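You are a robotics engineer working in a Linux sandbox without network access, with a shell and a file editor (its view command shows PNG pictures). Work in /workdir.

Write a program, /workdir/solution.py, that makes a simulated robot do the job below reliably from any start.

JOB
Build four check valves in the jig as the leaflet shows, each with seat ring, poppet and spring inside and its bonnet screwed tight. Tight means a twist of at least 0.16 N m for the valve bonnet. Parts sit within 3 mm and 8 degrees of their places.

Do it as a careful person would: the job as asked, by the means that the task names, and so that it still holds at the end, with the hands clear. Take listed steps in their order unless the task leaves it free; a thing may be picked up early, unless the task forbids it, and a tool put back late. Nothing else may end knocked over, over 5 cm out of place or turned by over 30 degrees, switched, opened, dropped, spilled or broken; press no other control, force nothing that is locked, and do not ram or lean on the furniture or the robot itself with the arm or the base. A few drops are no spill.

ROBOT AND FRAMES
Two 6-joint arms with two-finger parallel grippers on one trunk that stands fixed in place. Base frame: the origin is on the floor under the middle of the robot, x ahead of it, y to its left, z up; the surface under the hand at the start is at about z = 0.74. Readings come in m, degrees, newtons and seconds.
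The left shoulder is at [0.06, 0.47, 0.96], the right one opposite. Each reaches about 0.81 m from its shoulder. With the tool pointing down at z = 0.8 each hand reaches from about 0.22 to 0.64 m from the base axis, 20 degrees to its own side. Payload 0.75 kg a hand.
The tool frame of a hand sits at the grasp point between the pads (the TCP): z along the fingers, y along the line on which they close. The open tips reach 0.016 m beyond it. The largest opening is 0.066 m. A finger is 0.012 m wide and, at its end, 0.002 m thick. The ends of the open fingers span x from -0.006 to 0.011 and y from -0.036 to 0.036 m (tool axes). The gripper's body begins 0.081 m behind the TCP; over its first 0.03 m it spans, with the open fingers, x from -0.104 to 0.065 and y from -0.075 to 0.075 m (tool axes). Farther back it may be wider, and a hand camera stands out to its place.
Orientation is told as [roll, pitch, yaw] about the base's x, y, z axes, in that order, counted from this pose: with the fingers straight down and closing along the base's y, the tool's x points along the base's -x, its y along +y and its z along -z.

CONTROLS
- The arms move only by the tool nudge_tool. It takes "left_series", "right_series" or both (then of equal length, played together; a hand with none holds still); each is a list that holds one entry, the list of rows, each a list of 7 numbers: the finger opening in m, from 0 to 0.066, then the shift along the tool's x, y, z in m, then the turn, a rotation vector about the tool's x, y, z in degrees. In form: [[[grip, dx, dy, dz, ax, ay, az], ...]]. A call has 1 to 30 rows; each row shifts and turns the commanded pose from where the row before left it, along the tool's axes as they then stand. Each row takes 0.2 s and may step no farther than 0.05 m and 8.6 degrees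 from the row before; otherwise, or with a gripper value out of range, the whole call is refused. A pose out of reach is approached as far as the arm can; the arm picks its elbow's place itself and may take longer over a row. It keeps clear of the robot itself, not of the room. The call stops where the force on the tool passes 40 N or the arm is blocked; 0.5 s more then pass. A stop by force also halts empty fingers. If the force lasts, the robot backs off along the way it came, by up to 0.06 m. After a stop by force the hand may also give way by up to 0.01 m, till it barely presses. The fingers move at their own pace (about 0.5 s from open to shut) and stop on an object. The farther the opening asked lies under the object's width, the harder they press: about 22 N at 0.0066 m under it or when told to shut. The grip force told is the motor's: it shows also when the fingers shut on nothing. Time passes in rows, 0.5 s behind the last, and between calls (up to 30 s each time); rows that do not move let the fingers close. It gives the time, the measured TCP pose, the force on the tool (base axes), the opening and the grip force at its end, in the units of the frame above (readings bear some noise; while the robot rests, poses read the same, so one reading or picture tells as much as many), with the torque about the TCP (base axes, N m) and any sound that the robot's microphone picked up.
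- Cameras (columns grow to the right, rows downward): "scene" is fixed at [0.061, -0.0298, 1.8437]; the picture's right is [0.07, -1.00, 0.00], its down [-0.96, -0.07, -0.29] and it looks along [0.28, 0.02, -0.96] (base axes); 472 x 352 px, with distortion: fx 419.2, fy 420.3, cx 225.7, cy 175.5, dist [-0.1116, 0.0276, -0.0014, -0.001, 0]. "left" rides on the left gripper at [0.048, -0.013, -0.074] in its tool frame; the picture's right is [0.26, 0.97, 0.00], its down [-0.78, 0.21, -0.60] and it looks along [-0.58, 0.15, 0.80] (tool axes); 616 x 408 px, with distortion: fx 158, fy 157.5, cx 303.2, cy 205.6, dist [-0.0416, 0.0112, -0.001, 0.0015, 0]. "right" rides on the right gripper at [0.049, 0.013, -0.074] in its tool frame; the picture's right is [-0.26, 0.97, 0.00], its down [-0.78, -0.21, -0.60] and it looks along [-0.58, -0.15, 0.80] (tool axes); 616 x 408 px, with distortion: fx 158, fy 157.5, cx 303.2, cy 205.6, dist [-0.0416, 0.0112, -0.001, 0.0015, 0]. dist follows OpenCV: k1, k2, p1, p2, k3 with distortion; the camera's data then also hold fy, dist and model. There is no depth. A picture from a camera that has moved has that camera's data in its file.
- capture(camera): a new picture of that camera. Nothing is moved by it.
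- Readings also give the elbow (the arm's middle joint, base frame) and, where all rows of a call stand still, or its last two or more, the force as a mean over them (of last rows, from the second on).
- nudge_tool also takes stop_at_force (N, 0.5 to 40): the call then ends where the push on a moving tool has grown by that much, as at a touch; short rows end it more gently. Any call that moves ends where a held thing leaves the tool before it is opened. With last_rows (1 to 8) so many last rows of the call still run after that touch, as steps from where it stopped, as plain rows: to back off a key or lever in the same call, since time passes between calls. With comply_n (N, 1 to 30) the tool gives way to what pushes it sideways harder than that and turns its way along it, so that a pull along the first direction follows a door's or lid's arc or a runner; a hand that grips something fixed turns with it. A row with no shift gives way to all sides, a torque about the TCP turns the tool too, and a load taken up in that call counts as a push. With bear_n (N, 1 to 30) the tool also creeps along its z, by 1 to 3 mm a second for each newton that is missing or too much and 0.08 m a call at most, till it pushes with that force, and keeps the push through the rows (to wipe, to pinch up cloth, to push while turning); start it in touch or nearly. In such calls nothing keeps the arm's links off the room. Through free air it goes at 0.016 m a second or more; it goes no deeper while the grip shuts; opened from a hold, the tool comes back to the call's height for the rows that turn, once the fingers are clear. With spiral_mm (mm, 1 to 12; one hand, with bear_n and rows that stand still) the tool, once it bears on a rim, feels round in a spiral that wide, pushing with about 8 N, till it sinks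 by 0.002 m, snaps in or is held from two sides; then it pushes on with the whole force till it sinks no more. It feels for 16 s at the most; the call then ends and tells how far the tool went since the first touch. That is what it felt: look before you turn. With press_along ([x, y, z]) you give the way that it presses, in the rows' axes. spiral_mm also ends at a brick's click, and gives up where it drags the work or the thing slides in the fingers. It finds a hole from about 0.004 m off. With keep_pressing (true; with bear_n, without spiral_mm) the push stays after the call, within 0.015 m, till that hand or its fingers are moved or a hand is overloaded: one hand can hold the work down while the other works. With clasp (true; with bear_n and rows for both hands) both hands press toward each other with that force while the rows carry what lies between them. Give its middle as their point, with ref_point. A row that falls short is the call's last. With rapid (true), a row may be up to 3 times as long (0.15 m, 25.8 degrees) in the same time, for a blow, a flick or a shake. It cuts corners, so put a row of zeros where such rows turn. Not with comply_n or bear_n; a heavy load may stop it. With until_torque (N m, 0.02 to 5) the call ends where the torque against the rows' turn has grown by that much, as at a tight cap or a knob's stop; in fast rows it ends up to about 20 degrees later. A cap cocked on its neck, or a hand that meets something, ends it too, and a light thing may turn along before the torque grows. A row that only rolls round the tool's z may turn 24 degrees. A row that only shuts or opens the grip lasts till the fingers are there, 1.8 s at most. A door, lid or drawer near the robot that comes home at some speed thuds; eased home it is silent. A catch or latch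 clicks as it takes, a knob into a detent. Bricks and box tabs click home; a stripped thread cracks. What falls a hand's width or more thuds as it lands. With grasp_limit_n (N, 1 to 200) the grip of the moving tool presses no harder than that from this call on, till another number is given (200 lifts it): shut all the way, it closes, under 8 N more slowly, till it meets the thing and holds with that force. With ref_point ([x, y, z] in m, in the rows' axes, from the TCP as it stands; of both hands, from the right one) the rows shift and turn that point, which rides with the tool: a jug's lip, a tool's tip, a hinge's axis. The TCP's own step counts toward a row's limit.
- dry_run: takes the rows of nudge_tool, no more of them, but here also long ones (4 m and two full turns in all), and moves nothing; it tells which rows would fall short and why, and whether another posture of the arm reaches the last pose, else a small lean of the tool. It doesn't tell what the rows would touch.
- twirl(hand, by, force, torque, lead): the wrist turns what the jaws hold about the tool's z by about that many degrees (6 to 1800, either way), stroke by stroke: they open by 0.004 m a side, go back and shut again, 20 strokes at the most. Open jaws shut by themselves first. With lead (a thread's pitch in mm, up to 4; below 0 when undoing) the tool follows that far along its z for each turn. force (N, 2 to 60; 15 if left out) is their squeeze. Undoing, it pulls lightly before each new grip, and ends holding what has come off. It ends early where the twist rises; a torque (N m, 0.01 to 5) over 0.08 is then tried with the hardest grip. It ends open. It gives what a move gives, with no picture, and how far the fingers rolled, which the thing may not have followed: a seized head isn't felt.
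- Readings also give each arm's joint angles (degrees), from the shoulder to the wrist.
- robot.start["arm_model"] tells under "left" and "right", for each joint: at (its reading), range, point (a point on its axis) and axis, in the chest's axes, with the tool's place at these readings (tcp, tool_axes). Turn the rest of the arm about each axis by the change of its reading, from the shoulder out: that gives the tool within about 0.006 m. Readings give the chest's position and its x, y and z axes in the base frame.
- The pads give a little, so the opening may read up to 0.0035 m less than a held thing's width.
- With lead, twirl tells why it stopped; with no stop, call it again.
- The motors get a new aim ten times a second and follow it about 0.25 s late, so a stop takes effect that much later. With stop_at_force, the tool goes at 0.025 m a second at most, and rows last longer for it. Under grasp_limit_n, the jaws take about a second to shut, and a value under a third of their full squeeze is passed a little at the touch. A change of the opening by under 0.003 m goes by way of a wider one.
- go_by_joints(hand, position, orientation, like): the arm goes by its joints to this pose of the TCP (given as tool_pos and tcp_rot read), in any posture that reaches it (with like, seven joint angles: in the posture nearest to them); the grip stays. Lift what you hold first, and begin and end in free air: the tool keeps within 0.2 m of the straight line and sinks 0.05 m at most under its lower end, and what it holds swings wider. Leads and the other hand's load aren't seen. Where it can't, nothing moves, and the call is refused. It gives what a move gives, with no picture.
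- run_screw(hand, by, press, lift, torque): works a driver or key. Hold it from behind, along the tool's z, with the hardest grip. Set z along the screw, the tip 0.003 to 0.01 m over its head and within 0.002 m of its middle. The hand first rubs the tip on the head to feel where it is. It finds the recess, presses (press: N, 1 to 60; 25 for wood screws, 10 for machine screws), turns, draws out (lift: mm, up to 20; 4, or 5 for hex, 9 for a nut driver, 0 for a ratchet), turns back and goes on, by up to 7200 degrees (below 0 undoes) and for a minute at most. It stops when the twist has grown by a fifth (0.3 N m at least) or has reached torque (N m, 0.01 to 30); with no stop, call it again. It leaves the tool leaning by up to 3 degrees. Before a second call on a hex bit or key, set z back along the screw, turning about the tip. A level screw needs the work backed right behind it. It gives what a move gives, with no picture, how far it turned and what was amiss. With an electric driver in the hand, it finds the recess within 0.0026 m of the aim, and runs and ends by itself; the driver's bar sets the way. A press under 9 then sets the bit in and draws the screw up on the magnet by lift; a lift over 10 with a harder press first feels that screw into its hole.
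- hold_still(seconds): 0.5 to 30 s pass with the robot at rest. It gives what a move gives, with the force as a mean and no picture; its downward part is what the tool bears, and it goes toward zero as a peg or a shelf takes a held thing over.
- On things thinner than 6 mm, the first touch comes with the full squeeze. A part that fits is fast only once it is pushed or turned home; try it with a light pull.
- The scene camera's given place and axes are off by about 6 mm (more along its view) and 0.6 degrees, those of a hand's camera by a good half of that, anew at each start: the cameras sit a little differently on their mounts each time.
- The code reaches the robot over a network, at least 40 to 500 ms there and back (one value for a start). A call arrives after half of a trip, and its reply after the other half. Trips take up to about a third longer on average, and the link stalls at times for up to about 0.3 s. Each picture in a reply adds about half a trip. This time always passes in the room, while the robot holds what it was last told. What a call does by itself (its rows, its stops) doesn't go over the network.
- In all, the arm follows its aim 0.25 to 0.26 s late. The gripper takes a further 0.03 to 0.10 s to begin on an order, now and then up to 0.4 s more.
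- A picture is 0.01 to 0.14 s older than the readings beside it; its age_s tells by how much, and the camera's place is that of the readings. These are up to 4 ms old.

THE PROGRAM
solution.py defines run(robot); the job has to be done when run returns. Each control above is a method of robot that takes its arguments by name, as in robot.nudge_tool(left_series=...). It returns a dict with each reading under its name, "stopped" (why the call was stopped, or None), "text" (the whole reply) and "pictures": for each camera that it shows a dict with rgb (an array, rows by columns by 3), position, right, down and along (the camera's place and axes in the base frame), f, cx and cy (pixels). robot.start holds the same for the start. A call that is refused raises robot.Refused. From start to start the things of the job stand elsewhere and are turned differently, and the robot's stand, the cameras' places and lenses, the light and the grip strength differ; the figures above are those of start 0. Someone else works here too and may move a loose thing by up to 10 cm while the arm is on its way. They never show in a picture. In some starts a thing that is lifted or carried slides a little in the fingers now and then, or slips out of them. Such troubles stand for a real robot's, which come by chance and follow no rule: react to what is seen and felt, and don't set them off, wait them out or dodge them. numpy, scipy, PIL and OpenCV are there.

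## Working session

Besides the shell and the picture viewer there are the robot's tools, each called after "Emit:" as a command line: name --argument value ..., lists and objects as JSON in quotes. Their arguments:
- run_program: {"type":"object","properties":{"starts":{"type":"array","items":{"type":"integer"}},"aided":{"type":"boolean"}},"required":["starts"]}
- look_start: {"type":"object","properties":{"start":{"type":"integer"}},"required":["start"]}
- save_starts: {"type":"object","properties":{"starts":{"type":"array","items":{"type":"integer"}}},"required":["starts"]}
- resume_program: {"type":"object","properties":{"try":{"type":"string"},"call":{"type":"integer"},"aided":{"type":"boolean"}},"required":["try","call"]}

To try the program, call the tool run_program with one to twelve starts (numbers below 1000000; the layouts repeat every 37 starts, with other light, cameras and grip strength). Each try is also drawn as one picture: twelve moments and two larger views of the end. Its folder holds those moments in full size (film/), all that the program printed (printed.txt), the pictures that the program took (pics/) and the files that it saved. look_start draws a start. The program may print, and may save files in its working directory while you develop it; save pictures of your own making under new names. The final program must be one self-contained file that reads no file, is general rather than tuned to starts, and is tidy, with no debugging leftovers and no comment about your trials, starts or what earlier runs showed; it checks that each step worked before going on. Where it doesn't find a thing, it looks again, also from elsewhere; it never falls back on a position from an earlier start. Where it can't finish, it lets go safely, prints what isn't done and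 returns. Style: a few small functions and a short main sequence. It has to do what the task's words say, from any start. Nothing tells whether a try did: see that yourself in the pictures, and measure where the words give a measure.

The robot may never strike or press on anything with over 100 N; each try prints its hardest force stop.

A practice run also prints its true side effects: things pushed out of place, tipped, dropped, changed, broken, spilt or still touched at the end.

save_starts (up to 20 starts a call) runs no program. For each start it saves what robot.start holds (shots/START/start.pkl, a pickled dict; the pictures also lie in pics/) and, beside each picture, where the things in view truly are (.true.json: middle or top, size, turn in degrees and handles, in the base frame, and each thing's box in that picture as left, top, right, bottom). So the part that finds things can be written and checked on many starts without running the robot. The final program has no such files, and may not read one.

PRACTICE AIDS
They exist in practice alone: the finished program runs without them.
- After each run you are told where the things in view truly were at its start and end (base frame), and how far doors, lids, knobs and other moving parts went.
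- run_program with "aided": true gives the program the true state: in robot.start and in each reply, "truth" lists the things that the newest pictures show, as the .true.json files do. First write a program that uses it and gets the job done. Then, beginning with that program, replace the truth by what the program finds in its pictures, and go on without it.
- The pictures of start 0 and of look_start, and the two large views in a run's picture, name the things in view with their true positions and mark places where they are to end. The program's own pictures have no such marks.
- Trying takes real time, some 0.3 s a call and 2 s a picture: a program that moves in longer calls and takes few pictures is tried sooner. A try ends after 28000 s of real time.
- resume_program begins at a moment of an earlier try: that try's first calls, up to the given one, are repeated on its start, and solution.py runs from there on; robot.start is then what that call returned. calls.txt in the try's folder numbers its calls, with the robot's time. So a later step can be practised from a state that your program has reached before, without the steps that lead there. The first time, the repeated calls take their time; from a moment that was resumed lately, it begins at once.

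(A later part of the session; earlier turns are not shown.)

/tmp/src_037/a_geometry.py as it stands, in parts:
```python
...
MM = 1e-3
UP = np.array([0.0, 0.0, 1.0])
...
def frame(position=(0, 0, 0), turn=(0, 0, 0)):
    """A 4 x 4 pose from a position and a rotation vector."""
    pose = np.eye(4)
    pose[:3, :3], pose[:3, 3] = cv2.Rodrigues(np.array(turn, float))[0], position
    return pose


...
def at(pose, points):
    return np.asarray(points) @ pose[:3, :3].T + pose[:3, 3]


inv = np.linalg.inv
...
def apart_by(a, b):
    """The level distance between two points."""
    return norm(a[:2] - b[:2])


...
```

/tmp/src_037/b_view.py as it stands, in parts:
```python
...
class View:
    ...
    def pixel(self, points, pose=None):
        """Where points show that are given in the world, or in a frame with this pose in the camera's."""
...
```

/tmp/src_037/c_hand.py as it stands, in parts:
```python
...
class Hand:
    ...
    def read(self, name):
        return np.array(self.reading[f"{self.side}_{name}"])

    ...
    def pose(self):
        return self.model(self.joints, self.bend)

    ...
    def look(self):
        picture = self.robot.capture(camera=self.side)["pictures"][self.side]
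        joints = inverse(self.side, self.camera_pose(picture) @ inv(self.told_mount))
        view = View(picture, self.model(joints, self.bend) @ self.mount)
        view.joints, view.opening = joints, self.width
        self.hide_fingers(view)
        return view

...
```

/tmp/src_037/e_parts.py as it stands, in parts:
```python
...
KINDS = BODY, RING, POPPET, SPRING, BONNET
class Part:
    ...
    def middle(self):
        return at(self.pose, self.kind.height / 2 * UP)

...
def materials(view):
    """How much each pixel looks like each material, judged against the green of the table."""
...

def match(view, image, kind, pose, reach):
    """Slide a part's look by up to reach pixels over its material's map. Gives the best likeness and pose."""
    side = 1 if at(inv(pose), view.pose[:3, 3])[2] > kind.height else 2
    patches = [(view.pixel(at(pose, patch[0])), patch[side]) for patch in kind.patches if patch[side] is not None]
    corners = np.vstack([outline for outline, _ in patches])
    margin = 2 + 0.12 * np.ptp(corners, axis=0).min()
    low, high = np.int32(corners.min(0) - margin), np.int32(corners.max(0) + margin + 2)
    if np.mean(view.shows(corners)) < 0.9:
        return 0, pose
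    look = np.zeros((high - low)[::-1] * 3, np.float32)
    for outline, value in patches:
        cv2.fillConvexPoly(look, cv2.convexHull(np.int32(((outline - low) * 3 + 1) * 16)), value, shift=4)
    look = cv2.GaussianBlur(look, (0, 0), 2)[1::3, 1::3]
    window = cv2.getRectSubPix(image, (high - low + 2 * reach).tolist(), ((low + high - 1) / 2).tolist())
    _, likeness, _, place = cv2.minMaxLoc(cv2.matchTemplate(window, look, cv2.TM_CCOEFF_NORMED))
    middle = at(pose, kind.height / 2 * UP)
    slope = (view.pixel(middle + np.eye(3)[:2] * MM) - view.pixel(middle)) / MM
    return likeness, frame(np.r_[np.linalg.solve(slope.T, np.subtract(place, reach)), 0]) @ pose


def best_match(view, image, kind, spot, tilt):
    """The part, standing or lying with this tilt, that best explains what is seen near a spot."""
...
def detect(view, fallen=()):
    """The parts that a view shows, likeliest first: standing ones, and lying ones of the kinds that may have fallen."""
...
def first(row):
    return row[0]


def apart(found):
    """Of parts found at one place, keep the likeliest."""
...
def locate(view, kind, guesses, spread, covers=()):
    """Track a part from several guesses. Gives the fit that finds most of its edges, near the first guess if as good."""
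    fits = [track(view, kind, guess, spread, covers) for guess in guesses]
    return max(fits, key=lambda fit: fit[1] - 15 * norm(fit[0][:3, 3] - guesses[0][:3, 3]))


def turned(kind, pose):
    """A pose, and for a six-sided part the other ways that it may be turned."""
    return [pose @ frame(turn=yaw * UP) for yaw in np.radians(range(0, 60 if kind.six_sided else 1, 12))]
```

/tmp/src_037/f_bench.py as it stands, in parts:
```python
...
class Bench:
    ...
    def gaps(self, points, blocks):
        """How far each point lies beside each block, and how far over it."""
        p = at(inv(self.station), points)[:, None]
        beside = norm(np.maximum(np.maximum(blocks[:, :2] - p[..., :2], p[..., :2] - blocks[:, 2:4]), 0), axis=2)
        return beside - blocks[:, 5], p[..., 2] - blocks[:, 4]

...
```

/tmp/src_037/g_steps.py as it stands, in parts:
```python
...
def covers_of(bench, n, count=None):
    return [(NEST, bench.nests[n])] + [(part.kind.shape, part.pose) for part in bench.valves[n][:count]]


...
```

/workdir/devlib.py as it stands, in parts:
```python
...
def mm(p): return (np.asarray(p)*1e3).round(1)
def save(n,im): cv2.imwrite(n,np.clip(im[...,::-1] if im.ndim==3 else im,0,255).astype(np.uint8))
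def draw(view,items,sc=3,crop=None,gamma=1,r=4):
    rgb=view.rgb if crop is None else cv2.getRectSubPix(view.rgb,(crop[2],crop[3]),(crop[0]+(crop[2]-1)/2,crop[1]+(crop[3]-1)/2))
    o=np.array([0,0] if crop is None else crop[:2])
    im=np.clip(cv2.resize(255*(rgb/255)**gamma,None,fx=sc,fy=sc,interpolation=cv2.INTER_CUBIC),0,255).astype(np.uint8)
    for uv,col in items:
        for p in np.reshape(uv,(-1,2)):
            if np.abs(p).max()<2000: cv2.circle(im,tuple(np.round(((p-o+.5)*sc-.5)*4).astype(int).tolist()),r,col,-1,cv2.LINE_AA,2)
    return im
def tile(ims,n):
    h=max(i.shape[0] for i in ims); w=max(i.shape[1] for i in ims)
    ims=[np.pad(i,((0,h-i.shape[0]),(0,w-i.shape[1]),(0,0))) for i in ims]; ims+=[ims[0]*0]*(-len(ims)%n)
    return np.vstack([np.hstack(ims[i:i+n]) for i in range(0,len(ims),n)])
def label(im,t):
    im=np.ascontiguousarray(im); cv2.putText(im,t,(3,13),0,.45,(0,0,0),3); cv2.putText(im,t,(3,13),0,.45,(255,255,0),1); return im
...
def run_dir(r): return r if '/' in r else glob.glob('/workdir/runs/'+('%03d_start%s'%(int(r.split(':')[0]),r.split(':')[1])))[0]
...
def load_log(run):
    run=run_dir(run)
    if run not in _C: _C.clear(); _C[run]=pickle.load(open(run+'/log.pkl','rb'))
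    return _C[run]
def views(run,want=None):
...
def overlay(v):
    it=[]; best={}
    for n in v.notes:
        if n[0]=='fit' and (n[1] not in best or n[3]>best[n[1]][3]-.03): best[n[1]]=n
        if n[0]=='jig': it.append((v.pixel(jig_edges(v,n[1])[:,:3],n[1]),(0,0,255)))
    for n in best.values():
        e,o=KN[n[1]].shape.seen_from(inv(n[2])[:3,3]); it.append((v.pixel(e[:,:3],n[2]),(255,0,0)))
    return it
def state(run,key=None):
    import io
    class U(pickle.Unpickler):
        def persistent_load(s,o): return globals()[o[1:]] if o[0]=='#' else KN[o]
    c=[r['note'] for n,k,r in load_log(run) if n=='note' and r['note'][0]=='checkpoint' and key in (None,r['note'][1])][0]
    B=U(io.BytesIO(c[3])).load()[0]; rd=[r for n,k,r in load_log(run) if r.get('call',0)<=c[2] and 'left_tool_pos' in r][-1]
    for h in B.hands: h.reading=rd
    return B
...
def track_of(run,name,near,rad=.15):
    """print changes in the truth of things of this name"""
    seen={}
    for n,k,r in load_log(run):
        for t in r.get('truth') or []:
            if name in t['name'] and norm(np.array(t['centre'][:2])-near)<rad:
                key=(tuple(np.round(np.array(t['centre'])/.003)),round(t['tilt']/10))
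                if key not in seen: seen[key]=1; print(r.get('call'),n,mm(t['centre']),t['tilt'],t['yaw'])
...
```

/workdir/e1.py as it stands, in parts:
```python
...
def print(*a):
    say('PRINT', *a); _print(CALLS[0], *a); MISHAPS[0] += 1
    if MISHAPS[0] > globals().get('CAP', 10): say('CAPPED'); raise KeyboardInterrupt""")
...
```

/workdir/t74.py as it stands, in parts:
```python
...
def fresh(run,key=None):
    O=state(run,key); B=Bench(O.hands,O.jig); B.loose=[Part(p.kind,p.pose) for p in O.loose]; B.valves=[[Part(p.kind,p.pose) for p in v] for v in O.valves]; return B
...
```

View /workdir/v/a.png

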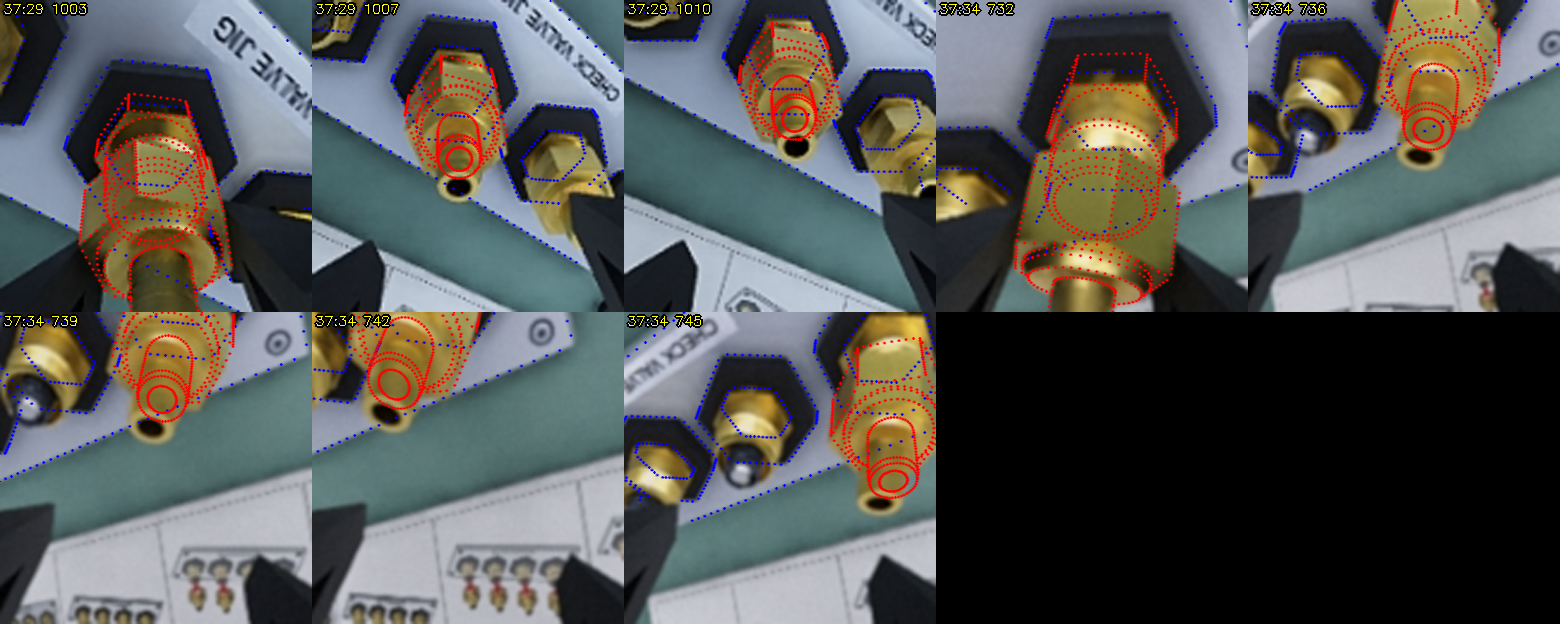

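```bash
cd /workdir && cat > t102.py <<'E'
# cocked bonnets: upright against tilted fits
from devlib import *
import re
def cocked_guesses(nest):
    return [pose for a in np.radians(range(0,360,45)) for pose in turned(BONNET, nest @ frame(35.3*MM*UP, np.radians(12)*np.array([np.cos(a),np.sin(a),0])))]
for s in (26,27,28,29,32,33,34,36):
    run='37:%d'%s; L=[l.split() for l in open(run_dir(run)+'/log.txt')]
    pl=[(int(w[0]),int(w[3])) for w in L if len(w)>3 and w[1]=='placed' and w[2]=='bonnet']
    keys=[r['note'][1:3] for n,k,r in load_log(run) if n=='note' and r['note'][0]=='checkpoint']
    pl=pl[:7]
    for v in views(run,{c for c,n in pl}):
        n=dict(pl)[v.call]; B=state(run,[k for k,c in keys if c<=v.call][-1])
        seen=[x for x in v.notes if x[0]=='jig'][0][1]; v.pose=B.jig@inv(seen); covers=covers_of(B,n,4)
        t=time.time()
        p0,s0=locate(v,BONNET,[p for h in (30.5,28,33) for p in turned(BONNET,B.nests[n]@frame(h*MM*UP))],[1,1,2,0,0,15],covers)
        p1,s1=locate(v,BONNET,cocked_guesses(B.nests[n]),[1,1,1,4,4,15],covers)
        q=inv(B.nests[n])@p1
        print(s,v.call,n,'up %.2f z %.1f | tilted %.2f'%(s0,(p0[2,3]-PLATE)*1e3,s1),mm(q[:3,3]),'tilt %.1f'%np.degrees(np.arccos(p1[2,2])),'az %.0f'%np.degrees(np.arctan2(p1[1,2],p1[0,2])),'%.1fs'%(time.time()-t))
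E
python t102.py
```

```text
26 880 1 up 0.74 z 31.5 | tilted 0.42 [ 0.   0.2 35.4] tilt 10.7 az 136 2.3s
26 883 1 up 0.70 z 32.1 | tilted 0.38 [ 0.2 -0.  35.1] tilt 11.0 az 139 2.3s
26 1017 1 up 0.76 z 27.8 | tilted 0.45 [ 0.  -0.8 35.2] tilt 12.3 az 143 2.5s
26 1049 0 up 0.71 z 32.8 | tilted 0.39 [-0.3  0.5 35. ] tilt 11.2 az 124 2.5s
26 1056 0 up 0.80 z 33.0 | tilted 0.41 [ 0.2 -0.1 35.2] tilt 12.2 az -136 2.0s
26 1208 0 up 0.79 z 29.2 | tilted 0.46 [ 0.   0.1 35.4] tilt 11.8 az -137 2.1s
26 1242 2 up 0.74 z 32.6 | tilted 0.40 [-0.3  0.8 35.3] tilt 11.5 az 127 2.3s
27 805 2 up 0.67 z 32.1 | tilted 0.36 [ 0.8 -0.5 35.4] tilt 12.8 az -92 2.2s
27 808 2 up 0.69 z 31.9 | tilted 0.37 [-0.   0.2 35.3] tilt 11.8 az 91 2.2s
27 941 2 up 0.64 z 28.7 | tilted 0.40 [ 0.5  0.1 35.2] tilt 11.0 az 135 2.5s
27 980 1 up 0.74 z 32.2 | tilted 0.43 [-0.2  0.4 35.3] tilt 12.4 az -86 2.4s
27 983 1 up 0.80 z 33.4 | tilted 0.47 [-0.1  0.2 35.4] tilt 11.5 az -134 2.2s
27 1103 1 up 0.72 z 27.9 | tilted 0.47 [ 0.1  0.3 35.2] tilt 10.9 az -177 2.1s
27 1136 3 up 0.64 z 31.1 | tilted 0.41 [ 0.1 -0.9 35.5] tilt 14.0 az -176 2.3s
28 841 2 up 0.63 z 31.5 | tilted 0.40 [ 0.3 -1.1 35.6] tilt 13.8 az -175 2.5s
28 844 2 up 0.63 z 32.5 | tilted 0.36 [ 0.3 -0.3 35.4] tilt 12.4 az 143 2.4s
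28 990 2 up 0.63 z 27.8 | tilted 0.44 [ 0.4  0.9 35. ] tilt 10.8 az 134 3.2s
28 993 2 up 0.70 z 28.1 | tilted 0.38 [-0.1 -0.2 35.6] tilt 12.0 az 137 2.3s
28 1008 2 up 0.62 z 28.1 | tilted 0.37 [ 0.  -0.3 35.4] tilt 11.4 az -139 2.3s
28 1047 1 up 0.78 z 32.7 | tilted 0.43 [-0.4  0.5 35.2] tilt 11.3 az -132 2.3s
28 1050 1 up 0.76 z 33.4 | tilted 0.52 [-0.2  0.1 35.2] tilt 11.7 az -132 3.1s
29 830 2 up 0.68 z 32.2 | tilted 0.46 [ 0.7 -0.4 35.4] tilt 13.8 az -173 2.4s
29 833 2 up 0.74 z 32.9 | tilted 0.47 [-0.  -0.4 35.5] tilt 12.3 az 141 2.5s
29 969 2 up 0.73 z 28.2 | tilted 0.47 [ 0.2 -0.3 35.3] tilt 11.9 az 135 2.2s
29 1007 1 up 0.46 z 30.3 | tilted 0.75 [-0.3 -0.3 35.5] tilt 10.7 az 36 2.3s
29 1010 1 up 0.49 z 32.6 | tilted 0.72 [-0.1  0.  35.5] tilt 11.1 az 34 2.2s
29 1013 1 up 0.36 z 30.6 | tilted 0.73 [-0.1 -0.1 35.5] tilt 11.1 az 34 2.2s
29 1016 1 up 0.42 z 33.0 | tilted 0.77 [-0.1 -0.  35.5] tilt 11.1 az 33 2.5s
32 809 2 up 0.36 z 30.4 | tilted 0.77 [-0.1  0.4 35.7] tilt 14.2 az -42 2.8s
32 812 2 up 0.43 z 33.2 | tilted 0.71 [-0.1  0.4 35.7] tilt 14.2 az -42 3.0s
32 815 2 up 0.40 z 30.9 | tilted 0.76 [-0.2  0.6 35.8] tilt 14.3 az -41 2.6s
32 818 2 up 0.35 z 28.0 | tilted 0.73 [-0.2  0.5 35.7] tilt 14.3 az -41 2.7s
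32 919 2 up 0.38 z 33.2 | tilted 0.73 [-0.1  0.5 35.6] tilt 14.1 az -42 3.0s
32 922 2 up 0.33 z 30.7 | tilted 0.77 [-0.2  0.5 35.8] tilt 14.4 az -40 2.6s
32 925 2 up 0.37 z 33.7 | tilted 0.65 [-0.1  0.6 35.7] tilt 14.4 az -41 2.6s
33 770 2 up 0.68 z 31.7 | tilted 0.39 [ 0.1  1.  35.3] tilt 10.2 az 131 2.3s
33 773 2 up 0.65 z 31.6 | tilted 0.43 [-0.   0.1 35. ] tilt 11.5 az 135 2.1s
33 907 2 up 0.69 z 27.9 | tilted 0.44 [-0.6 -0.6 35.4] tilt 12.1 az 141 1.9s
33 943 1 up 0.77 z 32.7 | tilted 0.47 [-0.8  0.3 35.2] tilt 12.3 az 176 2.3s
33 946 1 up 0.78 z 33.0 | tilted 0.45 [ 0.3 -0.  35.2] tilt 12.2 az -131 2.6s
33 1078 1 up 0.77 z 28.1 | tilted 0.43 [-0.2  0.2 35.2] tilt 11.0 az -179 2.1s
33 1115 3 up 0.69 z 31.1 | tilted 0.40 [-0.4 -0.4 35.5] tilt 11.1 az 175 2.3s
34 736 3 up 0.33 z 33.9 | tilted 0.66 [-0.5 -0.1 35.6] tilt 11.8 az -47 2.3s
34 739 3 up 0.26 z 30.8 | tilted 0.72 [-0.4 -0.1 35.6] tilt 11.9 az -48 2.3s
34 742 3 up 0.29 z 30.9 | tilted 0.67 [-0.5 -0.1 35.6] tilt 11.9 az -48 2.5s
34 745 3 up 0.29 z 31.1 | tilted 0.71 [-0.7 -0.3 35.4] tilt 11.5 az -48 2.5s
34 846 3 up 0.34 z 33.8 | tilted 0.70 [-0.4 -0.1 35.6] tilt 11.9 az -49 2.3s
34 849 3 up 0.27 z 30.7 | tilted 0.65 [-0.5 -0.1 35.6] tilt 11.7 az -49 2.4s
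34 852 3 up 0.28 z 30.8 | tilted 0.74 [-0.7 -0.3 35.5] tilt 11.5 az -48 2.4s
36 768 1 up 0.74 z 32.2 | tilted 0.37 [-0.2  0.3 35.3] tilt 12.0 az 133 2.1s
36 771 1 up 0.71 z 32.4 | tilted 0.37 [-0.3  0.6 35.2] tilt 11.2 az 129 2.4s
36 920 1 up 0.68 z 28.1 | tilted 0.45 [-0.7 -0.5 35.2] tilt 12.8 az 138 2.4s
36 955 0 up 0.71 z 32.6 | tilted 0.33 [ 0.1  0.1 35.2] tilt 12.2 az 131 2.4s
36 962 0 up 0.78 z 33.2 | tilted 0.41 [ 0.1 -0.2 35.2] tilt 11.6 az -138 2.3s
36 1094 0 up 0.75 z 28.8 | tilted 0.38 [ 0.4  0.1 35.4] tilt 12.5 az -137 2.4s
36 1127 2 up 0.70 z 31.7 | tilted 0.37 [-0.4  0.3 35.3] tilt 13.9 az 89 2.3s
```

```bash
cd /workdir && sed -n 543,560p runs/037_start28/log.txt | cut -c1-220; echo ...; sed -n 603,640p runs/037_start28/log.txt | cut -c1-220; sed -n 633,650p runs/037_start34/log.txt | cut -c1-220; python - <<'E'
from devlib import *
track_of('37:28','bonnet',(0.4,0.0),.3)
E
```

```text
1184 STEP fit bonnet 3 t=2395
1184  pick bonnet left (10, -50) [450.4 262.6 742. ] yaw 40.0 tilt 0.0 0.98
1189    loose [448.2 261.2 741.7] yaw 23.5 tilt 0.0 0.73 T[-3.2  0.8] z[-8. 38.] tilt 0 yaw -36.0
1191    loose [448.2 260.7 742.3] yaw 22.6 tilt 0.0 0.63 T[-3.2  1.3] z[-8. 38.] tilt 0 yaw -36.0
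1193      centre 1.1,0.3,7.2 -1.0,-0.3,0.5
1194    loose [448.1 260.6 742.7] yaw 22.9 tilt 0.0 0.60 T[-3.1  1.4] z[-8. 38.] tilt 0 yaw -36.0
1197      centre -0.9,-0.2,1.0 -1.0,0.2,-0.9 -0.9,0.4,-0.9 -0.2,-0.4,-0.9
1200      sink 0.0,0.0,1.9 0.4,-0.4,1.4 0.8,-0.6,1.1 1.5,-0.9,0.7 fz 5
1200    closed in [ 1.3 -1.3  0.4]
1201    shut 34.6 [449.2 259.2 755.6]
1202    load [ 3.4  0.2 -1. ] change [0.  1.7 0.2] [-0.2 -0.1  0.7] 0.57 w 34.6 T[-1.6  0.7] z[-8. 38.] tilt 0 yaw -34.0
1202    gripped 34.6 22.5 [ 3.4  0.2 -1. ]
1202  insert 3 -50
1203    ! nudge_tool stopped in row 14 (left hand): the held thing left the tool; the commanded pose is now the measured one []
1203 PRINT trying again: stopped in row 14 (left hand): the held thing left the tool; the commanded pose is now the measured one
1208 searched [0, 0, 0, 0, 0] [('bon', 604, 295, 0.97, np.True_), ('bon', 505, 281, 0.93, np.False_)]
1208  pick bonnet left (-35, 50) [490.  263.7 759. ] yaw 50.0 tilt 90.0 0.93
1211    loose [484.4 263.7 760. ] yaw -102.8 tilt 90.6 0.57 T[1.2 0.2] z[-17.  35.] tilt 91 yaw -42.0
...
1289 PRINT trying again: the bonnet does not rest in its place
1383 survey [('bon', 363, -15)] [0, 0, 0, 0, 1] trays [(-48.0, -258.5, 0.0), (-64.0, 254.5, -3.0)]
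1383 searched [0, 0, 0, 0, 1] [('bon', 363, -15, 0.95, np.True_)]
1388    placed bonnet 3 False 0.43
1391    placed bonnet 3 False 0.39
1394    placed bonnet 3 False 0.42
1394    CONFIRM bonnet 3 False 0.42 T[ 0.6 -0.9] z[29. 86.] tilt 12 yaw -81.0
1394  pick bonnet left (10, -60) [363.4 -14.8 742. ] yaw 30.0 tilt 0.0 0.95
1397    loose [364.3 -16.  739.9] yaw 94.3 tilt 0.0 0.66 T[-3.3  2. ] z[-12.  34.] tilt 0 yaw -144.0
1399    loose [364.1 -15.9 739.4] yaw 95.7 tilt 0.0 0.63 T[-3.1  1.9] z[-12.  34.] tilt 0 yaw -144.0
1404      centre -0.5,1.4,5.4 0.7,-0.2,2.2 -1.0,1.9,-3.2 -0.4,1.5,-4.3 0.8,0.0,-4.1
1405    loose [364.  -16.1 739.6] yaw 95.3 tilt 0.0 0.61 T[-3.   2.1] z[-12.  34.] tilt 0 yaw -144.0
1405      centre 0.8,0.2,-3.3
1405      sink 0.0,0.0,-0.5 fz 2
1405    closed in [ 0.8  0.2 -0.8]
1406    shut 33.9 [364.9 -16.1 751.7]
1407    load [ 2.2 -0.  -1.1] change [ 1.5  0.9 -0.1] [-0.3  0.3 -0.2] 0.56 w 33.9 T[-1.5  1.1] z[-12.  34.] tilt 0 yaw -144.0
1407    gripped 33.9 22.6 [ 2.2 -0.  -1.1]
1407  insert 3 -55
1408    ! nudge_tool stopped in row 15 (left hand): the held thing left the tool; the commanded pose is now the measured one []
1408 PRINT trying again: stopped in row 15 (left hand): the held thing left the tool; the commanded pose is now the measured one
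1504 survey [('bon_', 310, -50)] [0, 0, 0, 0, 1] trays [(-48.0, -258.5, 0.0), (-64.0, 254.5, -3.0)]
1504 searched [0, 0, 0, 0, 1] [('bon', 310, -50, 0.91, np.False_)]
1509    placed bonnet 3 False 0.43
1512    placed bonnet 3 False 0.40
1515    placed bonnet 3 False 0.43
1515    CONFIRM bonnet 3 False 0.43 T[ 0.6 -0.9] z[29. 86.] tilt 12 yaw -81.0
1515  pick bonnet left (45, -20) [331.5 -58.1 759. ] yaw 160.0 tilt 90.0 0.91
1518 PRINT trying again: the bonnet is no longer where it was
1614 survey [('bon_', 311, -49)] [0, 0, 0, 0, 1] trays [(-48.0, -258.5, 0.0), (-64.0, 254.5, -3.0)]
1614 searched [0, 0, 0, 0, 1] [('bon', 311, -49, 0.92, np.False_)]
1619    placed bonnet 3 False 0.38
1622    placed bonnet 3 False 0.38
1625    placed bonnet 3 False 0.42
1625    CONFIRM bonnet 3 False 0.42 T[ 0.6 -0.9] z[29. 86.] tilt 12 yaw -81.0
1625  pick bonnet right (45, -20) [332.5 -57.1 759. ] yaw 160.0 tilt 90.0 0.92
1630 PRINT trying again: the bonnet is no longer where it was
1727 survey [('bon_', 310, -50)] [0, 0, 0, 0, 1] trays [(-48.0, -258.5, 0.0), (-64.0, 254.5, -3.0)]
1516 PRINT trying again: the bonnet does not rest in its place
1613 survey [('bon_', 590, 35), ('bon_', 610, 17)] [0, 0, 0, 0, 2] trays [(-50.0, -256.5, 0.0), (-60.0, 294.5, 3.0)]
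1613 searched [0, 0, 0, 0, 2] [('bon', 590, 35, 0.82, np.False_), ('bon', 610, 17, 0.8, np.False_)]
1619    placed bonnet 3 False 0.38
1622    placed bonnet 3 False 0.37
1625    placed bonnet 3 False 0.43
1625    CONFIRM bonnet 3 False 0.43 
1708 survey [('bon_', 602, 30)] [0, 0, 0, 0, 1] trays [(-50.0, -256.5, 0.0), (-60.0, 294.5, 3.0)]
1708  pick bonnet left (35, -10) [581.8  41.8 759. ] yaw -30.0 tilt 90.0 0.83
1714 PRINT trying again: the bonnet is no longer where it was
1810 survey [('bon_', 590, 36), ('bon_', 610, 19)] [0, 0, 0, 0, 2] trays [(-50.0, -256.5, 0.0), (-60.0, 294.5, 3.0)]
1810 searched [0, 0, 0, 0, 2] [('bon', 590, 36, 0.83, np.False_), ('bon', 610, 19, 0.8, np.False_)]
1816    placed bonnet 3 False 0.39
1819    placed bonnet 3 False 0.32
1822    placed bonnet 3 False 0.39
1822    CONFIRM bonnet 3 False 0.39 
1905 survey [('bon_', 590, 36), ('bon_', 610, 17)] [0, 0, 0, 0, 2] trays [(-50.0, -256.5, 0.0), (-60.0, 294.5, 3.0)]
1989 survey [('bon_', 603, 31)] [0, 0, 0, 0, 1] trays [(-50.0, -256.5, 0.0), (-60.0, 294.5, 3.0)]
19 capture [445. 262. 767.] 0 -36.0
688 capture [380.  17. 763.] 0 155.0
1201 nudge_tool [446. 263. 767.] 0 -34.0
1203 nudge_tool [501. 281. 761.] 91 -42.0
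1220 nudge_tool [418. 187. 829.] 69 -77.0
1221 nudge_tool [380.  53. 830.] 31 -123.0
1222 nudge_tool [358. -13. 827.] 14 -144.0
1223 nudge_tool [362. -15. 825.] 14 -144.0
1225 nudge_tool [360. -14. 779.] 14 -144.0
1226 nudge_tool [360. -14. 776.] 14 -144.0
1227 nudge_tool [360. -16. 774.] 14 -144.0
1228 nudge_tool [361. -14. 770.] 14 -144.0
1229 nudge_tool [359. -15. 767.] 14 -144.0
1230 nudge_tool [360. -16. 766.] 14 -144.0
1232 nudge_tool [361. -17. 766.] 13 -144.0
1233 nudge_tool [362. -17. 767.] 12 -144.0
1234 nudge_tool [361. -14. 763.] 0 -144.0
1252 nudge_tool [484. 171. 825.] 0 -63.0
1253 nudge_tool [475.  87. 835.] 1 -79.0
1254 nudge_tool [476.  85. 828.] 1 -80.0
1256 nudge_tool [477.  84. 821.] 0 -80.0
1258 nudge_tool [475.  85. 815.] 1 -80.0
1259 nudge_tool [478.  86. 818.] 1 -80.0
1260 nudge_tool [478.  85. 820.] 1 -80.0
1263 nudge_tool [475.  86. 814.] 1 -80.0
1264 nudge_tool [475.  85. 811.] 1 -80.0
1265 nudge_tool [476.  85. 811.] 2 -80.0
1270 nudge_tool [477.  84. 811.] 6 -80.0
1325 capture [474. -42. 803.] 0 141.0
1406 nudge_tool [362. -13. 763.] 0 -144.0
1408 nudge_tool [310. -51. 755.] 112 88.0
```

```bash
cd /workdir && python - <<'E'
from devlib import *
ims=[]
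for run,c,p in (('37:28',1518,(.31,-.05,.755)),('37:28',1630,(.31,-.05,.755)),('37:34',1714,(.6,.03,.755))):
    for v in views(run,{c}):
        u=v.pixel(np.array(p)); ims.append(label(draw(v,overlay(v),3.5,(int(u[0])-70,int(u[1])-60,140,120),r=3),'%s %d'%(run,c)))
save('v/a.png',tile(ims,3))
E
grep -h -A30 -i "at the end" runs/037_start34/*.txt | grep -i bonnet | head -8 | cut -c1-200; ls runs/037_start34
```

```text
calls.txt
film
film.png
log.pkl
log.txt
pics
printed.txt
solution.py
```

View /workdir/v/a.png

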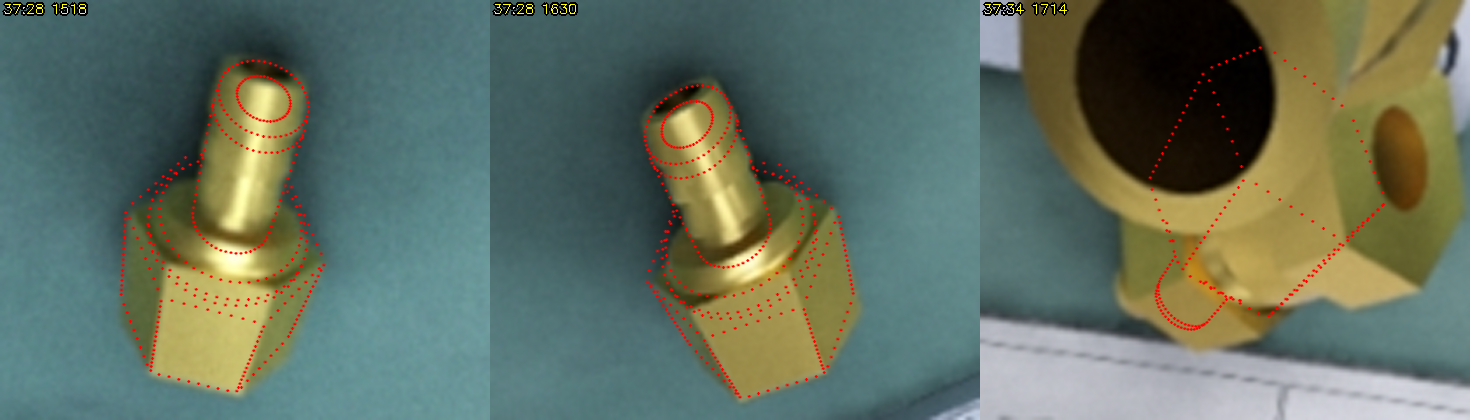

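```bash
cd /workdir && cat t101.py; cat t99.py; grep -h survey runs/037_start35/log.txt | cut -c1-420 | head -2
```

```text
from devlib import *
for run,found,known,st,nv,t in pickle.load(open('/tmp/cand.pkl','rb')):
    out=[]
    for k in KINDS:
        F=[f for f in found if f[1]==k.name and all(apart_by(f[2],m)>.022 for _,m in known)]; C=[]
        for f in F: C.append((sum(g[3]-.4 for g in F if apart_by(g[2],f[2])<.008),f))
        K=[]
        for s,f in sorted(C,key=lambda c:-c[0]):
            if all(apart_by(f[2],g[2])>.02 for _,g in K): K.append((s,f))
        out.append('%s(%d) '%(k.name[:3],len(K))+' '.join('%.2f@%d,%d'%(s,*mm(at(inv(st),f[2]))[:2]) for s,f in K[:2]))
    print(run,nv,'%.1f'%t,' | '.join(out))
from devlib import *
def near(run,a,b,kind,spot,n=10):
    ims=[]
    for v in views(run,set(range(a,b))):
        p=np.r_[spot,TABLE+kind.height/2]; u=v.pixel(p); d=norm(p[:2]-v.pose[:2,3])
        if d<.3 and 0<u[0]<616 and 0<u[1]<400:
            part=best_match(v,materials(v)[kind.material],kind,p,0); f=[q for q in detect(v) if apart_by(q.middle,p)<.025]
            im=draw(v,[(v.pixel(part.points[::12]),(255,0,0))],3,(int(u[0])-30,int(u[1])-30,60,60),r=2)
            m=cv2.getRectSubPix(np.float32(materials(v)[kind.material]),(60,60),(int(u[0])-.5,int(u[1])-.5))
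            ims.append(label(np.vstack([im,np.dstack([cv2.resize(np.uint8(np.clip(m,0,1)*255),None,fx=3,fy=3)]*3)]),'%d %.2f d%.2f %s %s'%(v.call,part.likeness,d,int(v.shows(u[None])[0]),[(q.kind.name[:3],round(q.likeness,2)) for q in f][:1] or '')))
    return ims[:n]
if __name__=='__main__':
    save('v/a.png',tile(near('37:30',32,115,POPPET,[.591,.107],9)+near('37:35',32,115,SPRING,[.421,-.531],9),9))
32 STEP survey t=60
114 survey [('sea', 410, -408), ('sea', 676, -363), ('pop', 430, -242), ('pop', 372, -193), ('pop', 559, -412), ('pop', 380, -119), ('sea', 570, -260), ('bod', 438, -119), ('spr', 743, -388), ('bon', 608, 21), ('bod', 392, 21), ('bod', 322, 1), ('bon', 369, 105), ('bod', 451, 40), ('spr', 516, -482), ('bon', 731, 255), ('sea', 600, -144), ('bon', 573, 318), ('spr', 678, -406)] [4, 4, 4, 3, 4] trays [(-50.0, -256.5, 0
```

```bash
cd /workdir && python t99.py; cat t100.py
```

```text
from devlib import *
import devlib
from t74 import fresh
from multiprocessing import Pool
src=open('src/e_parts.py').read(); i=src.index('def detect('); j=src.index('def first(')
exec(src[i:j].replace('0.25 if kind in fallen else 0.4','0.2').replace("found[-1].likeness += min(0, strength - (0.35 if tilt else 0.6))","found[-1].strength=strength").replace("return apart([part for part in found if part.likeness > (0.7 if part.stands else 0.77)])","return [p for p in found if p.likeness>.4]"))
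def one(run):
    B=fresh(run); c0=[int(l.split()[0]) for l in open(run_dir(run)+'/log.txt') if 'STEP' in l][:2]; found=[]; t=time.time()
    V=list(views(run,set(range(c0[0],c0[1]+1))))
    for v in V: found+=[(v.call,p.kind.name,p.middle,p.likeness,p.strength,apart_by(p.middle,v.pose[:3,3])) for p in detect(v) if B.gaps(p.middle[None],FIXTURES)[0].min()>2*MM]
    known=[(p.kind.name,p.middle) for p in state(run,'clear_behind_jig').loose]
    return run,found,known,B.station,len(V),(time.time()-t)/len(V)
if __name__=='__main__':
    with Pool(2) as P: R=P.map(one,['37:%d'%s for s in range(25,37)])
    pickle.dump(R,open('/tmp/cand.pkl','wb'))
```

View /workdir/v/a.png

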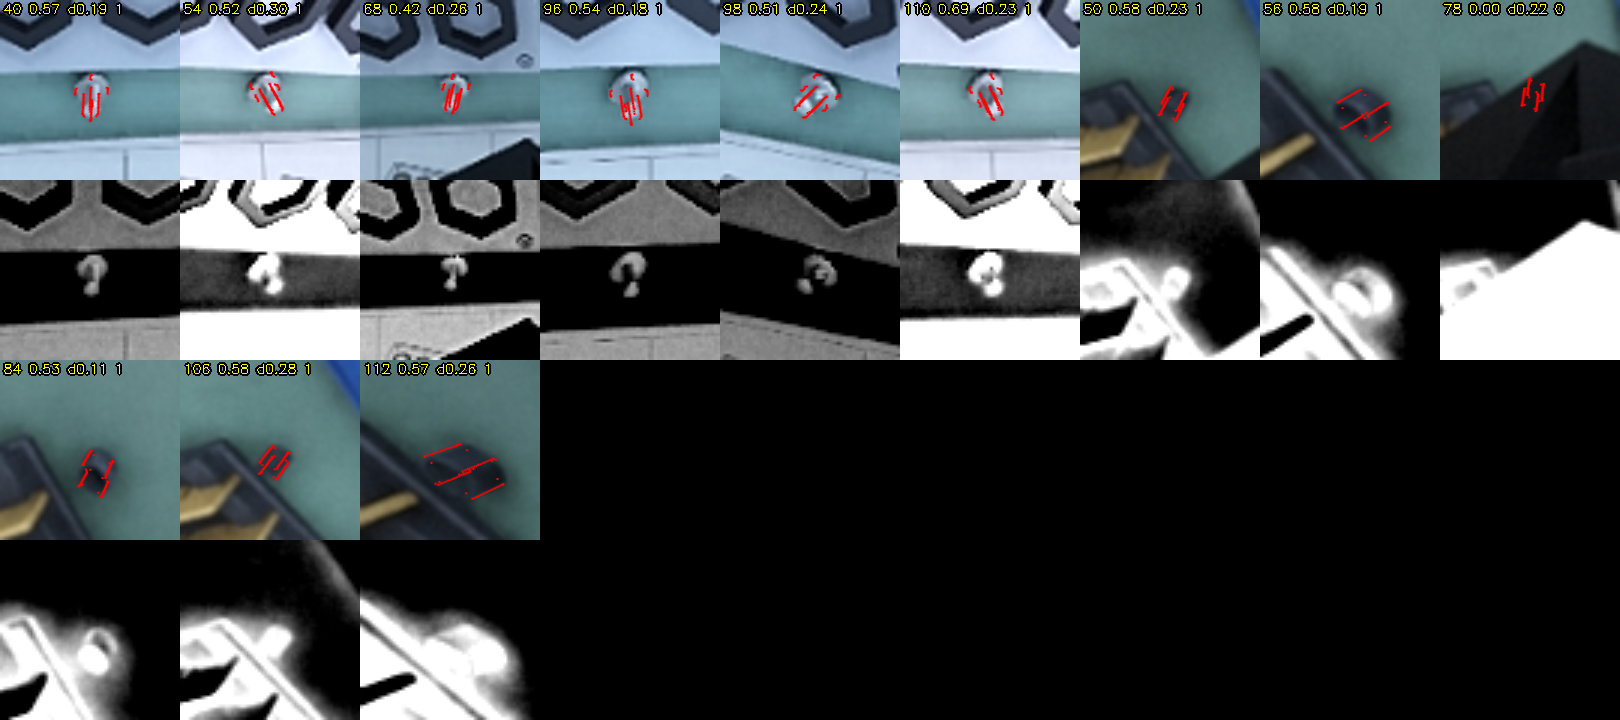

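```bash
cd /workdir && cat t74.py | head -40; python -c "import cv2; print(cv2.__version__)"; ls runs | cut -c1-3 | uniq -c | tail -14 | tr '\n' ' '
```

```text
from devlib import *
from multiprocessing import Pool
def fresh(run,key=None):
    O=state(run,key); B=Bench(O.hands,O.jig); B.loose=[Part(p.kind,p.pose) for p in O.loose]; B.valves=[[Part(p.kind,p.pose) for p in v] for v in O.valves]; return B
def trays(B): return [(*mm(p[k[1], :2]).tolist(), round(float(yaw_of(TRAY_TURNS[k[0]])), 1)) for p, v in zip(TRAY_PLACES, B.tray_votes) for k in [np.unravel_index(v.argmax(), v.shape)]]
def one(s):
    run='27:%d'%s; B=fresh(run); c0=[int(l.split()[0]) for l in open(run_dir(run)+'/log.txt') if 'STEP' in l][:2]; found=[]; t=time.time(); n=0
    for v in views(run,set(range(c0[0],c0[1]+1))):
        B.notice_trays(v); found+=detect(v); n+=1
        if n==10: break
    B.notice(apart(found)); out='%d trays %s votes %s counts %s %.1fs'%(s,trays(B),B.tray_votes.max((1,2)).round(),[4-B.missing(k) for k in KINDS],time.time()-t)
    t=time.time()
    for p in B.loose:
        w=plan(B,[p],1 if p.middle[1]<0 else 2)
        c=None if w is None else taking(B,w[0],p,w[2])[HEADINGS==w[3]][0]
        if w is None or c>9: out+='\n    %s %s %s'%(p.kind.name,mm(p.middle),w and (w[0].side,w[2],int(w[3]),round(c,1)))
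    return out+' %.1fs'%((time.time()-t)/20)
if __name__=='__main__':
    with Pool(2) as P:
        for o in P.map(one,range(13,25)): print(o)
4.12.0
      1 025       6 026      12 027       3 028       1 029       1 030       1 031       3 032       1 033       3 034      12 035       1 036      12 037       1 038 
```

```bash
cd /workdir && cat > t103.py <<'E'
from devlib import *
from t74 import fresh
from multiprocessing import Pool
src=open('src/e_parts.py').read(); i=src.index('def match('); j=src.index('def first(')
code=src[i:j].replace('0.25 if kind in fallen else 0.4','0.2').replace("found[-1].likeness += min(0, strength - (0.35 if tilt else 0.6))","found[-1].strength=strength").replace("return apart([part for part in found if part.likeness > (0.7 if part.stands else 0.77)])","return [p for p in found if p.likeness>.4]")
code=code.replace("    look = cv2.GaussianBlur(look","    mask=np.zeros(look.shape,np.uint8); cv2.fillConvexPoly(mask,cv2.convexHull(np.int32(((corners-low)*3+1)*16)),1,shift=4); mask=np.float32(cv2.distanceTransform(1-mask,cv2.DIST_L2,3)[1::3,1::3]<3*MARGIN[0]*margin)\n    look = cv2.GaussianBlur(look").replace("cv2.matchTemplate(window, look, cv2.TM_CCOEFF_NORMED)","np.nan_to_num(cv2.matchTemplate(window, look, cv2.TM_CCOEFF_NORMED, mask=mask),posinf=0,neginf=0).clip(-1,1)")
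MARGIN=[1]
exec(code)
def one(run):
    B=fresh(run); c0=[int(l.split()[0]) for l in open(run_dir(run)+'/log.txt') if 'STEP' in l][:2]; found=[]; t=time.time()
    V=list(views(run,set(range(c0[0],c0[1]+1))))
    for v in V:
        MARGIN[0]=9; maps=materials(v)
        for p in detect(v):
            if B.gaps(p.middle[None],FIXTURES)[0].min()>2*MM:
                ls=[]
                for m in (1,.7): MARGIN[0]=m; ls.append(best_match(v,maps[p.kind.material],p.kind,p.middle,0).likeness)
                found.append((v.call,p.kind.name,p.middle,p.likeness,p.strength,apart_by(p.middle,v.pose[:3,3]),*ls))
    known=[(p.kind.name,p.middle) for p in state(run,'clear_behind_jig').loose]
    return run,found,known,B.station,len(V),(time.time()-t)/len(V)
if __name__=='__main__':
    with Pool(2) as P: R=P.map(one,['37:%d'%s for s in range(25,37)]+['27:%d'%s for s in range(13,25)],1)
    pickle.dump(R,open('/tmp/cand2.pkl','wb'))
E
time python t103.py; cat > t104.py <<'E'
from devlib import *
R=pickle.load(open('/tmp/cand2.pkl','rb'))
extra={'37:30':[('poppet',np.array([.591,.107]))],'37:35':[('spring',np.array([.421,-.531]))]}
for name,score in (('plain',lambda f:f[3]+min(0,f[4]-.6)),('plain raw',lambda f:f[3]),('m1',lambda f:f[6]),('m.7',lambda f:f[7]),('m1+s',lambda f:f[6]+min(0,f[4]-.4)),('m.7+s',lambda f:f[7]+min(0,f[4]-.4))):
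    print(name)
    for k in KINDS:
        T=[];F=[]
        for run,found,known,st,nv,t in R:
            known=known+extra.get(run,[])
            for nm,m in known:
                if nm==k.name: T.append((round(max([score(f) for f in found if f[1]==nm and apart_by(f[2],m)<.012],default=0),2),run))
            F.append((round(max([score(f) for f in found if f[1]==k.name and all(apart_by(f[2],m)>.022 for _,m in known)],default=0),2),run))
        print('  %-10s true'%k.name,' '.join('%.2f'%t[0] for t in sorted(T)[:6]),'false',' '.join('%.2f'%t[0] for t in sorted(F)[::-1][:6]))
E
python t104.py
```

```text
plain
  body       true 0.87 0.89 0.90 0.93 0.93 0.93 false 0.63 0.49 0.49 0.48 0.47 0.47
  seat ring  true 0.86 0.92 0.94 0.95 0.96 0.98 false 0.63 0.56 0.56 0.51 0.51 0.49
  poppet     true 0.53 0.73 0.76 0.76 0.80 0.83 false 0.76 0.71 0.69 0.65 0.55 0.54
  spring     true 0.59 0.73 0.73 0.74 0.82 0.83 false 0.72 0.72 0.71 0.71 0.71 0.70
  bonnet     true 0.81 0.87 0.89 0.89 0.90 0.91 false 0.52 0.51 0.51 0.51 0.47 0.47
plain raw
  body       true 0.87 0.89 0.90 0.93 0.93 0.93 false 0.63 0.63 0.61 0.61 0.61 0.61
  seat ring  true 0.87 0.92 0.95 0.96 0.96 0.98 false 0.74 0.70 0.66 0.63 0.63 0.62
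  poppet     true 0.66 0.73 0.76 0.76 0.80 0.84 false 0.76 0.71 0.69 0.65 0.61 0.61
  spring     true 0.59 0.73 0.73 0.78 0.82 0.83 false 0.74 0.73 0.72 0.72 0.72 0.71
  bonnet     true 0.81 0.87 0.89 0.89 0.90 0.91 false 0.63 0.62 0.62 0.59 0.58 0.58
m1
  body       true 0.85 0.89 0.91 0.91 0.91 0.92 false 0.64 0.62 0.61 0.61 0.60 0.59
  seat ring  true 0.97 0.98 1.01 1.01 1.02 1.02 false 0.70 0.64 0.64 0.63 0.63 0.63
  poppet     true 0.70 0.78 0.83 0.85 0.87 0.90 false 0.83 0.73 0.70 0.70 0.65 0.62
  spring     true 0.68 0.69 0.75 0.80 0.83 0.84 false 0.84 0.78 0.74 0.73 0.72 0.71
  bonnet     true 0.76 0.84 0.87 0.87 0.88 0.88 false 0.55 0.55 0.54 0.54 0.54 0.54
m.7
  body       true 0.84 0.88 0.89 0.90 0.90 0.90 false 0.61 0.61 0.61 0.61 0.59 0.58
  seat ring  true 0.99 0.99 1.01 1.02 1.02 1.02 false 0.67 0.66 0.65 0.65 0.65 0.64
  poppet     true 0.66 0.83 0.84 0.85 0.87 0.89 false 0.88 0.70 0.68 0.67 0.63 0.63
  spring     true 0.64 0.73 0.74 0.77 0.80 0.81 false 0.84 0.79 0.73 0.71 0.71 0.71
  bonnet     true 0.72 0.82 0.84 0.85 0.85 0.86 false 0.57 0.57 0.57 0.56 0.56 0.56
m1+s
  body       true 0.85 0.89 0.91 0.91 0.91 0.92 false 0.64 0.60 0.56 0.55 0.54 0.54
  seat ring  true 0.97 0.98 1.01 1.01 1.02 1.02 false 0.70 0.59 0.59 0.58 0.58 0.58
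  poppet     true 0.70 0.78 0.83 0.85 0.87 0.90 false 0.83 0.73 0.70 0.70 0.61 0.61
  spring     true 0.68 0.69 0.75 0.80 0.83 0.84 false 0.84 0.73 0.72 0.72 0.71 0.71
  bonnet     true 0.76 0.84 0.87 0.87 0.88 0.88 false 0.55 0.54 0.54 0.53 0.53 0.53
m.7+s
  body       true 0.84 0.88 0.89 0.90 0.90 0.90 false 0.61 0.60 0.55 0.55 0.55 0.55
  seat ring  true 0.99 0.99 1.01 1.02 1.02 1.02 false 0.64 0.63 0.62 0.62 0.61 0.60
  poppet     true 0.66 0.83 0.84 0.85 0.87 0.89 false 0.88 0.70 0.68 0.67 0.61 0.60
  spring     true 0.64 0.73 0.74 0.77 0.80 0.81 false 0.84 0.73 0.71 0.71 0.71 0.69
  bonnet     true 0.72 0.82 0.84 0.85 0.85 0.86 false 0.56 0.56 0.55 0.54 0.54 0.54
real	4m26.304s
user	8m11.222s
sys	0m4.424s
```

```bash
cd /workdir && cat > t105.py <<'E'
from devlib import *
R=pickle.load(open('/tmp/cand2.pkl','rb'))
extra={'37:30':[('poppet',np.array([.591,.107]))],'37:35':[('spring',np.array([.421,-.531]))]}
score=lambda f:f[6]+min(0,f[4]-.4)
rows=[]
for run,found,known,st,nv,t in R:
    known=known+extra.get(run,[])
    for nm in ('spring','poppet'):
        F=[f for f in found if f[1]==nm and all(apart_by(f[2],m)>.022 for _,m in known) and score(f)>.64]
        K=[]
        for f in sorted(F,key=score,reverse=True):
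            if all(apart_by(f[2],g[2])>.02 for g in K): K.append(f); rows.append((score(f),run,f,mm(at(inv(st),f[2]))[:2].round(),'F'))
        for n2,m in known:
            if n2==nm:
                f=max([f for f in found if f[1]==nm and apart_by(f[2],m)<.012],key=score)
                if score(f)<.81: rows.append((score(f),run,f,mm(at(inv(st),f[2]))[:2].round(),'T'))
rows.sort(key=lambda r:-r[0]); print(len(rows)); rows=rows[:32]; ims={}
for i,(s,run,f,p,t) in sorted(enumerate(rows),key=lambda r:r[1][1]):
    for v in views(run,{f[0]}):
        u=v.pixel(f[2]); im=draw(v,[(u,(255,0,0))],3,(int(u[0])-32,int(u[1])-28,64,56),r=6)
        ims[i]=label(im,'%s %s %.2f %d,%d'%(t,f[1][:3],s,*p))
save('v/a.png',tile([ims[i] for i in sorted(ims)],8))
E
python t105.py
```

```text
43
```

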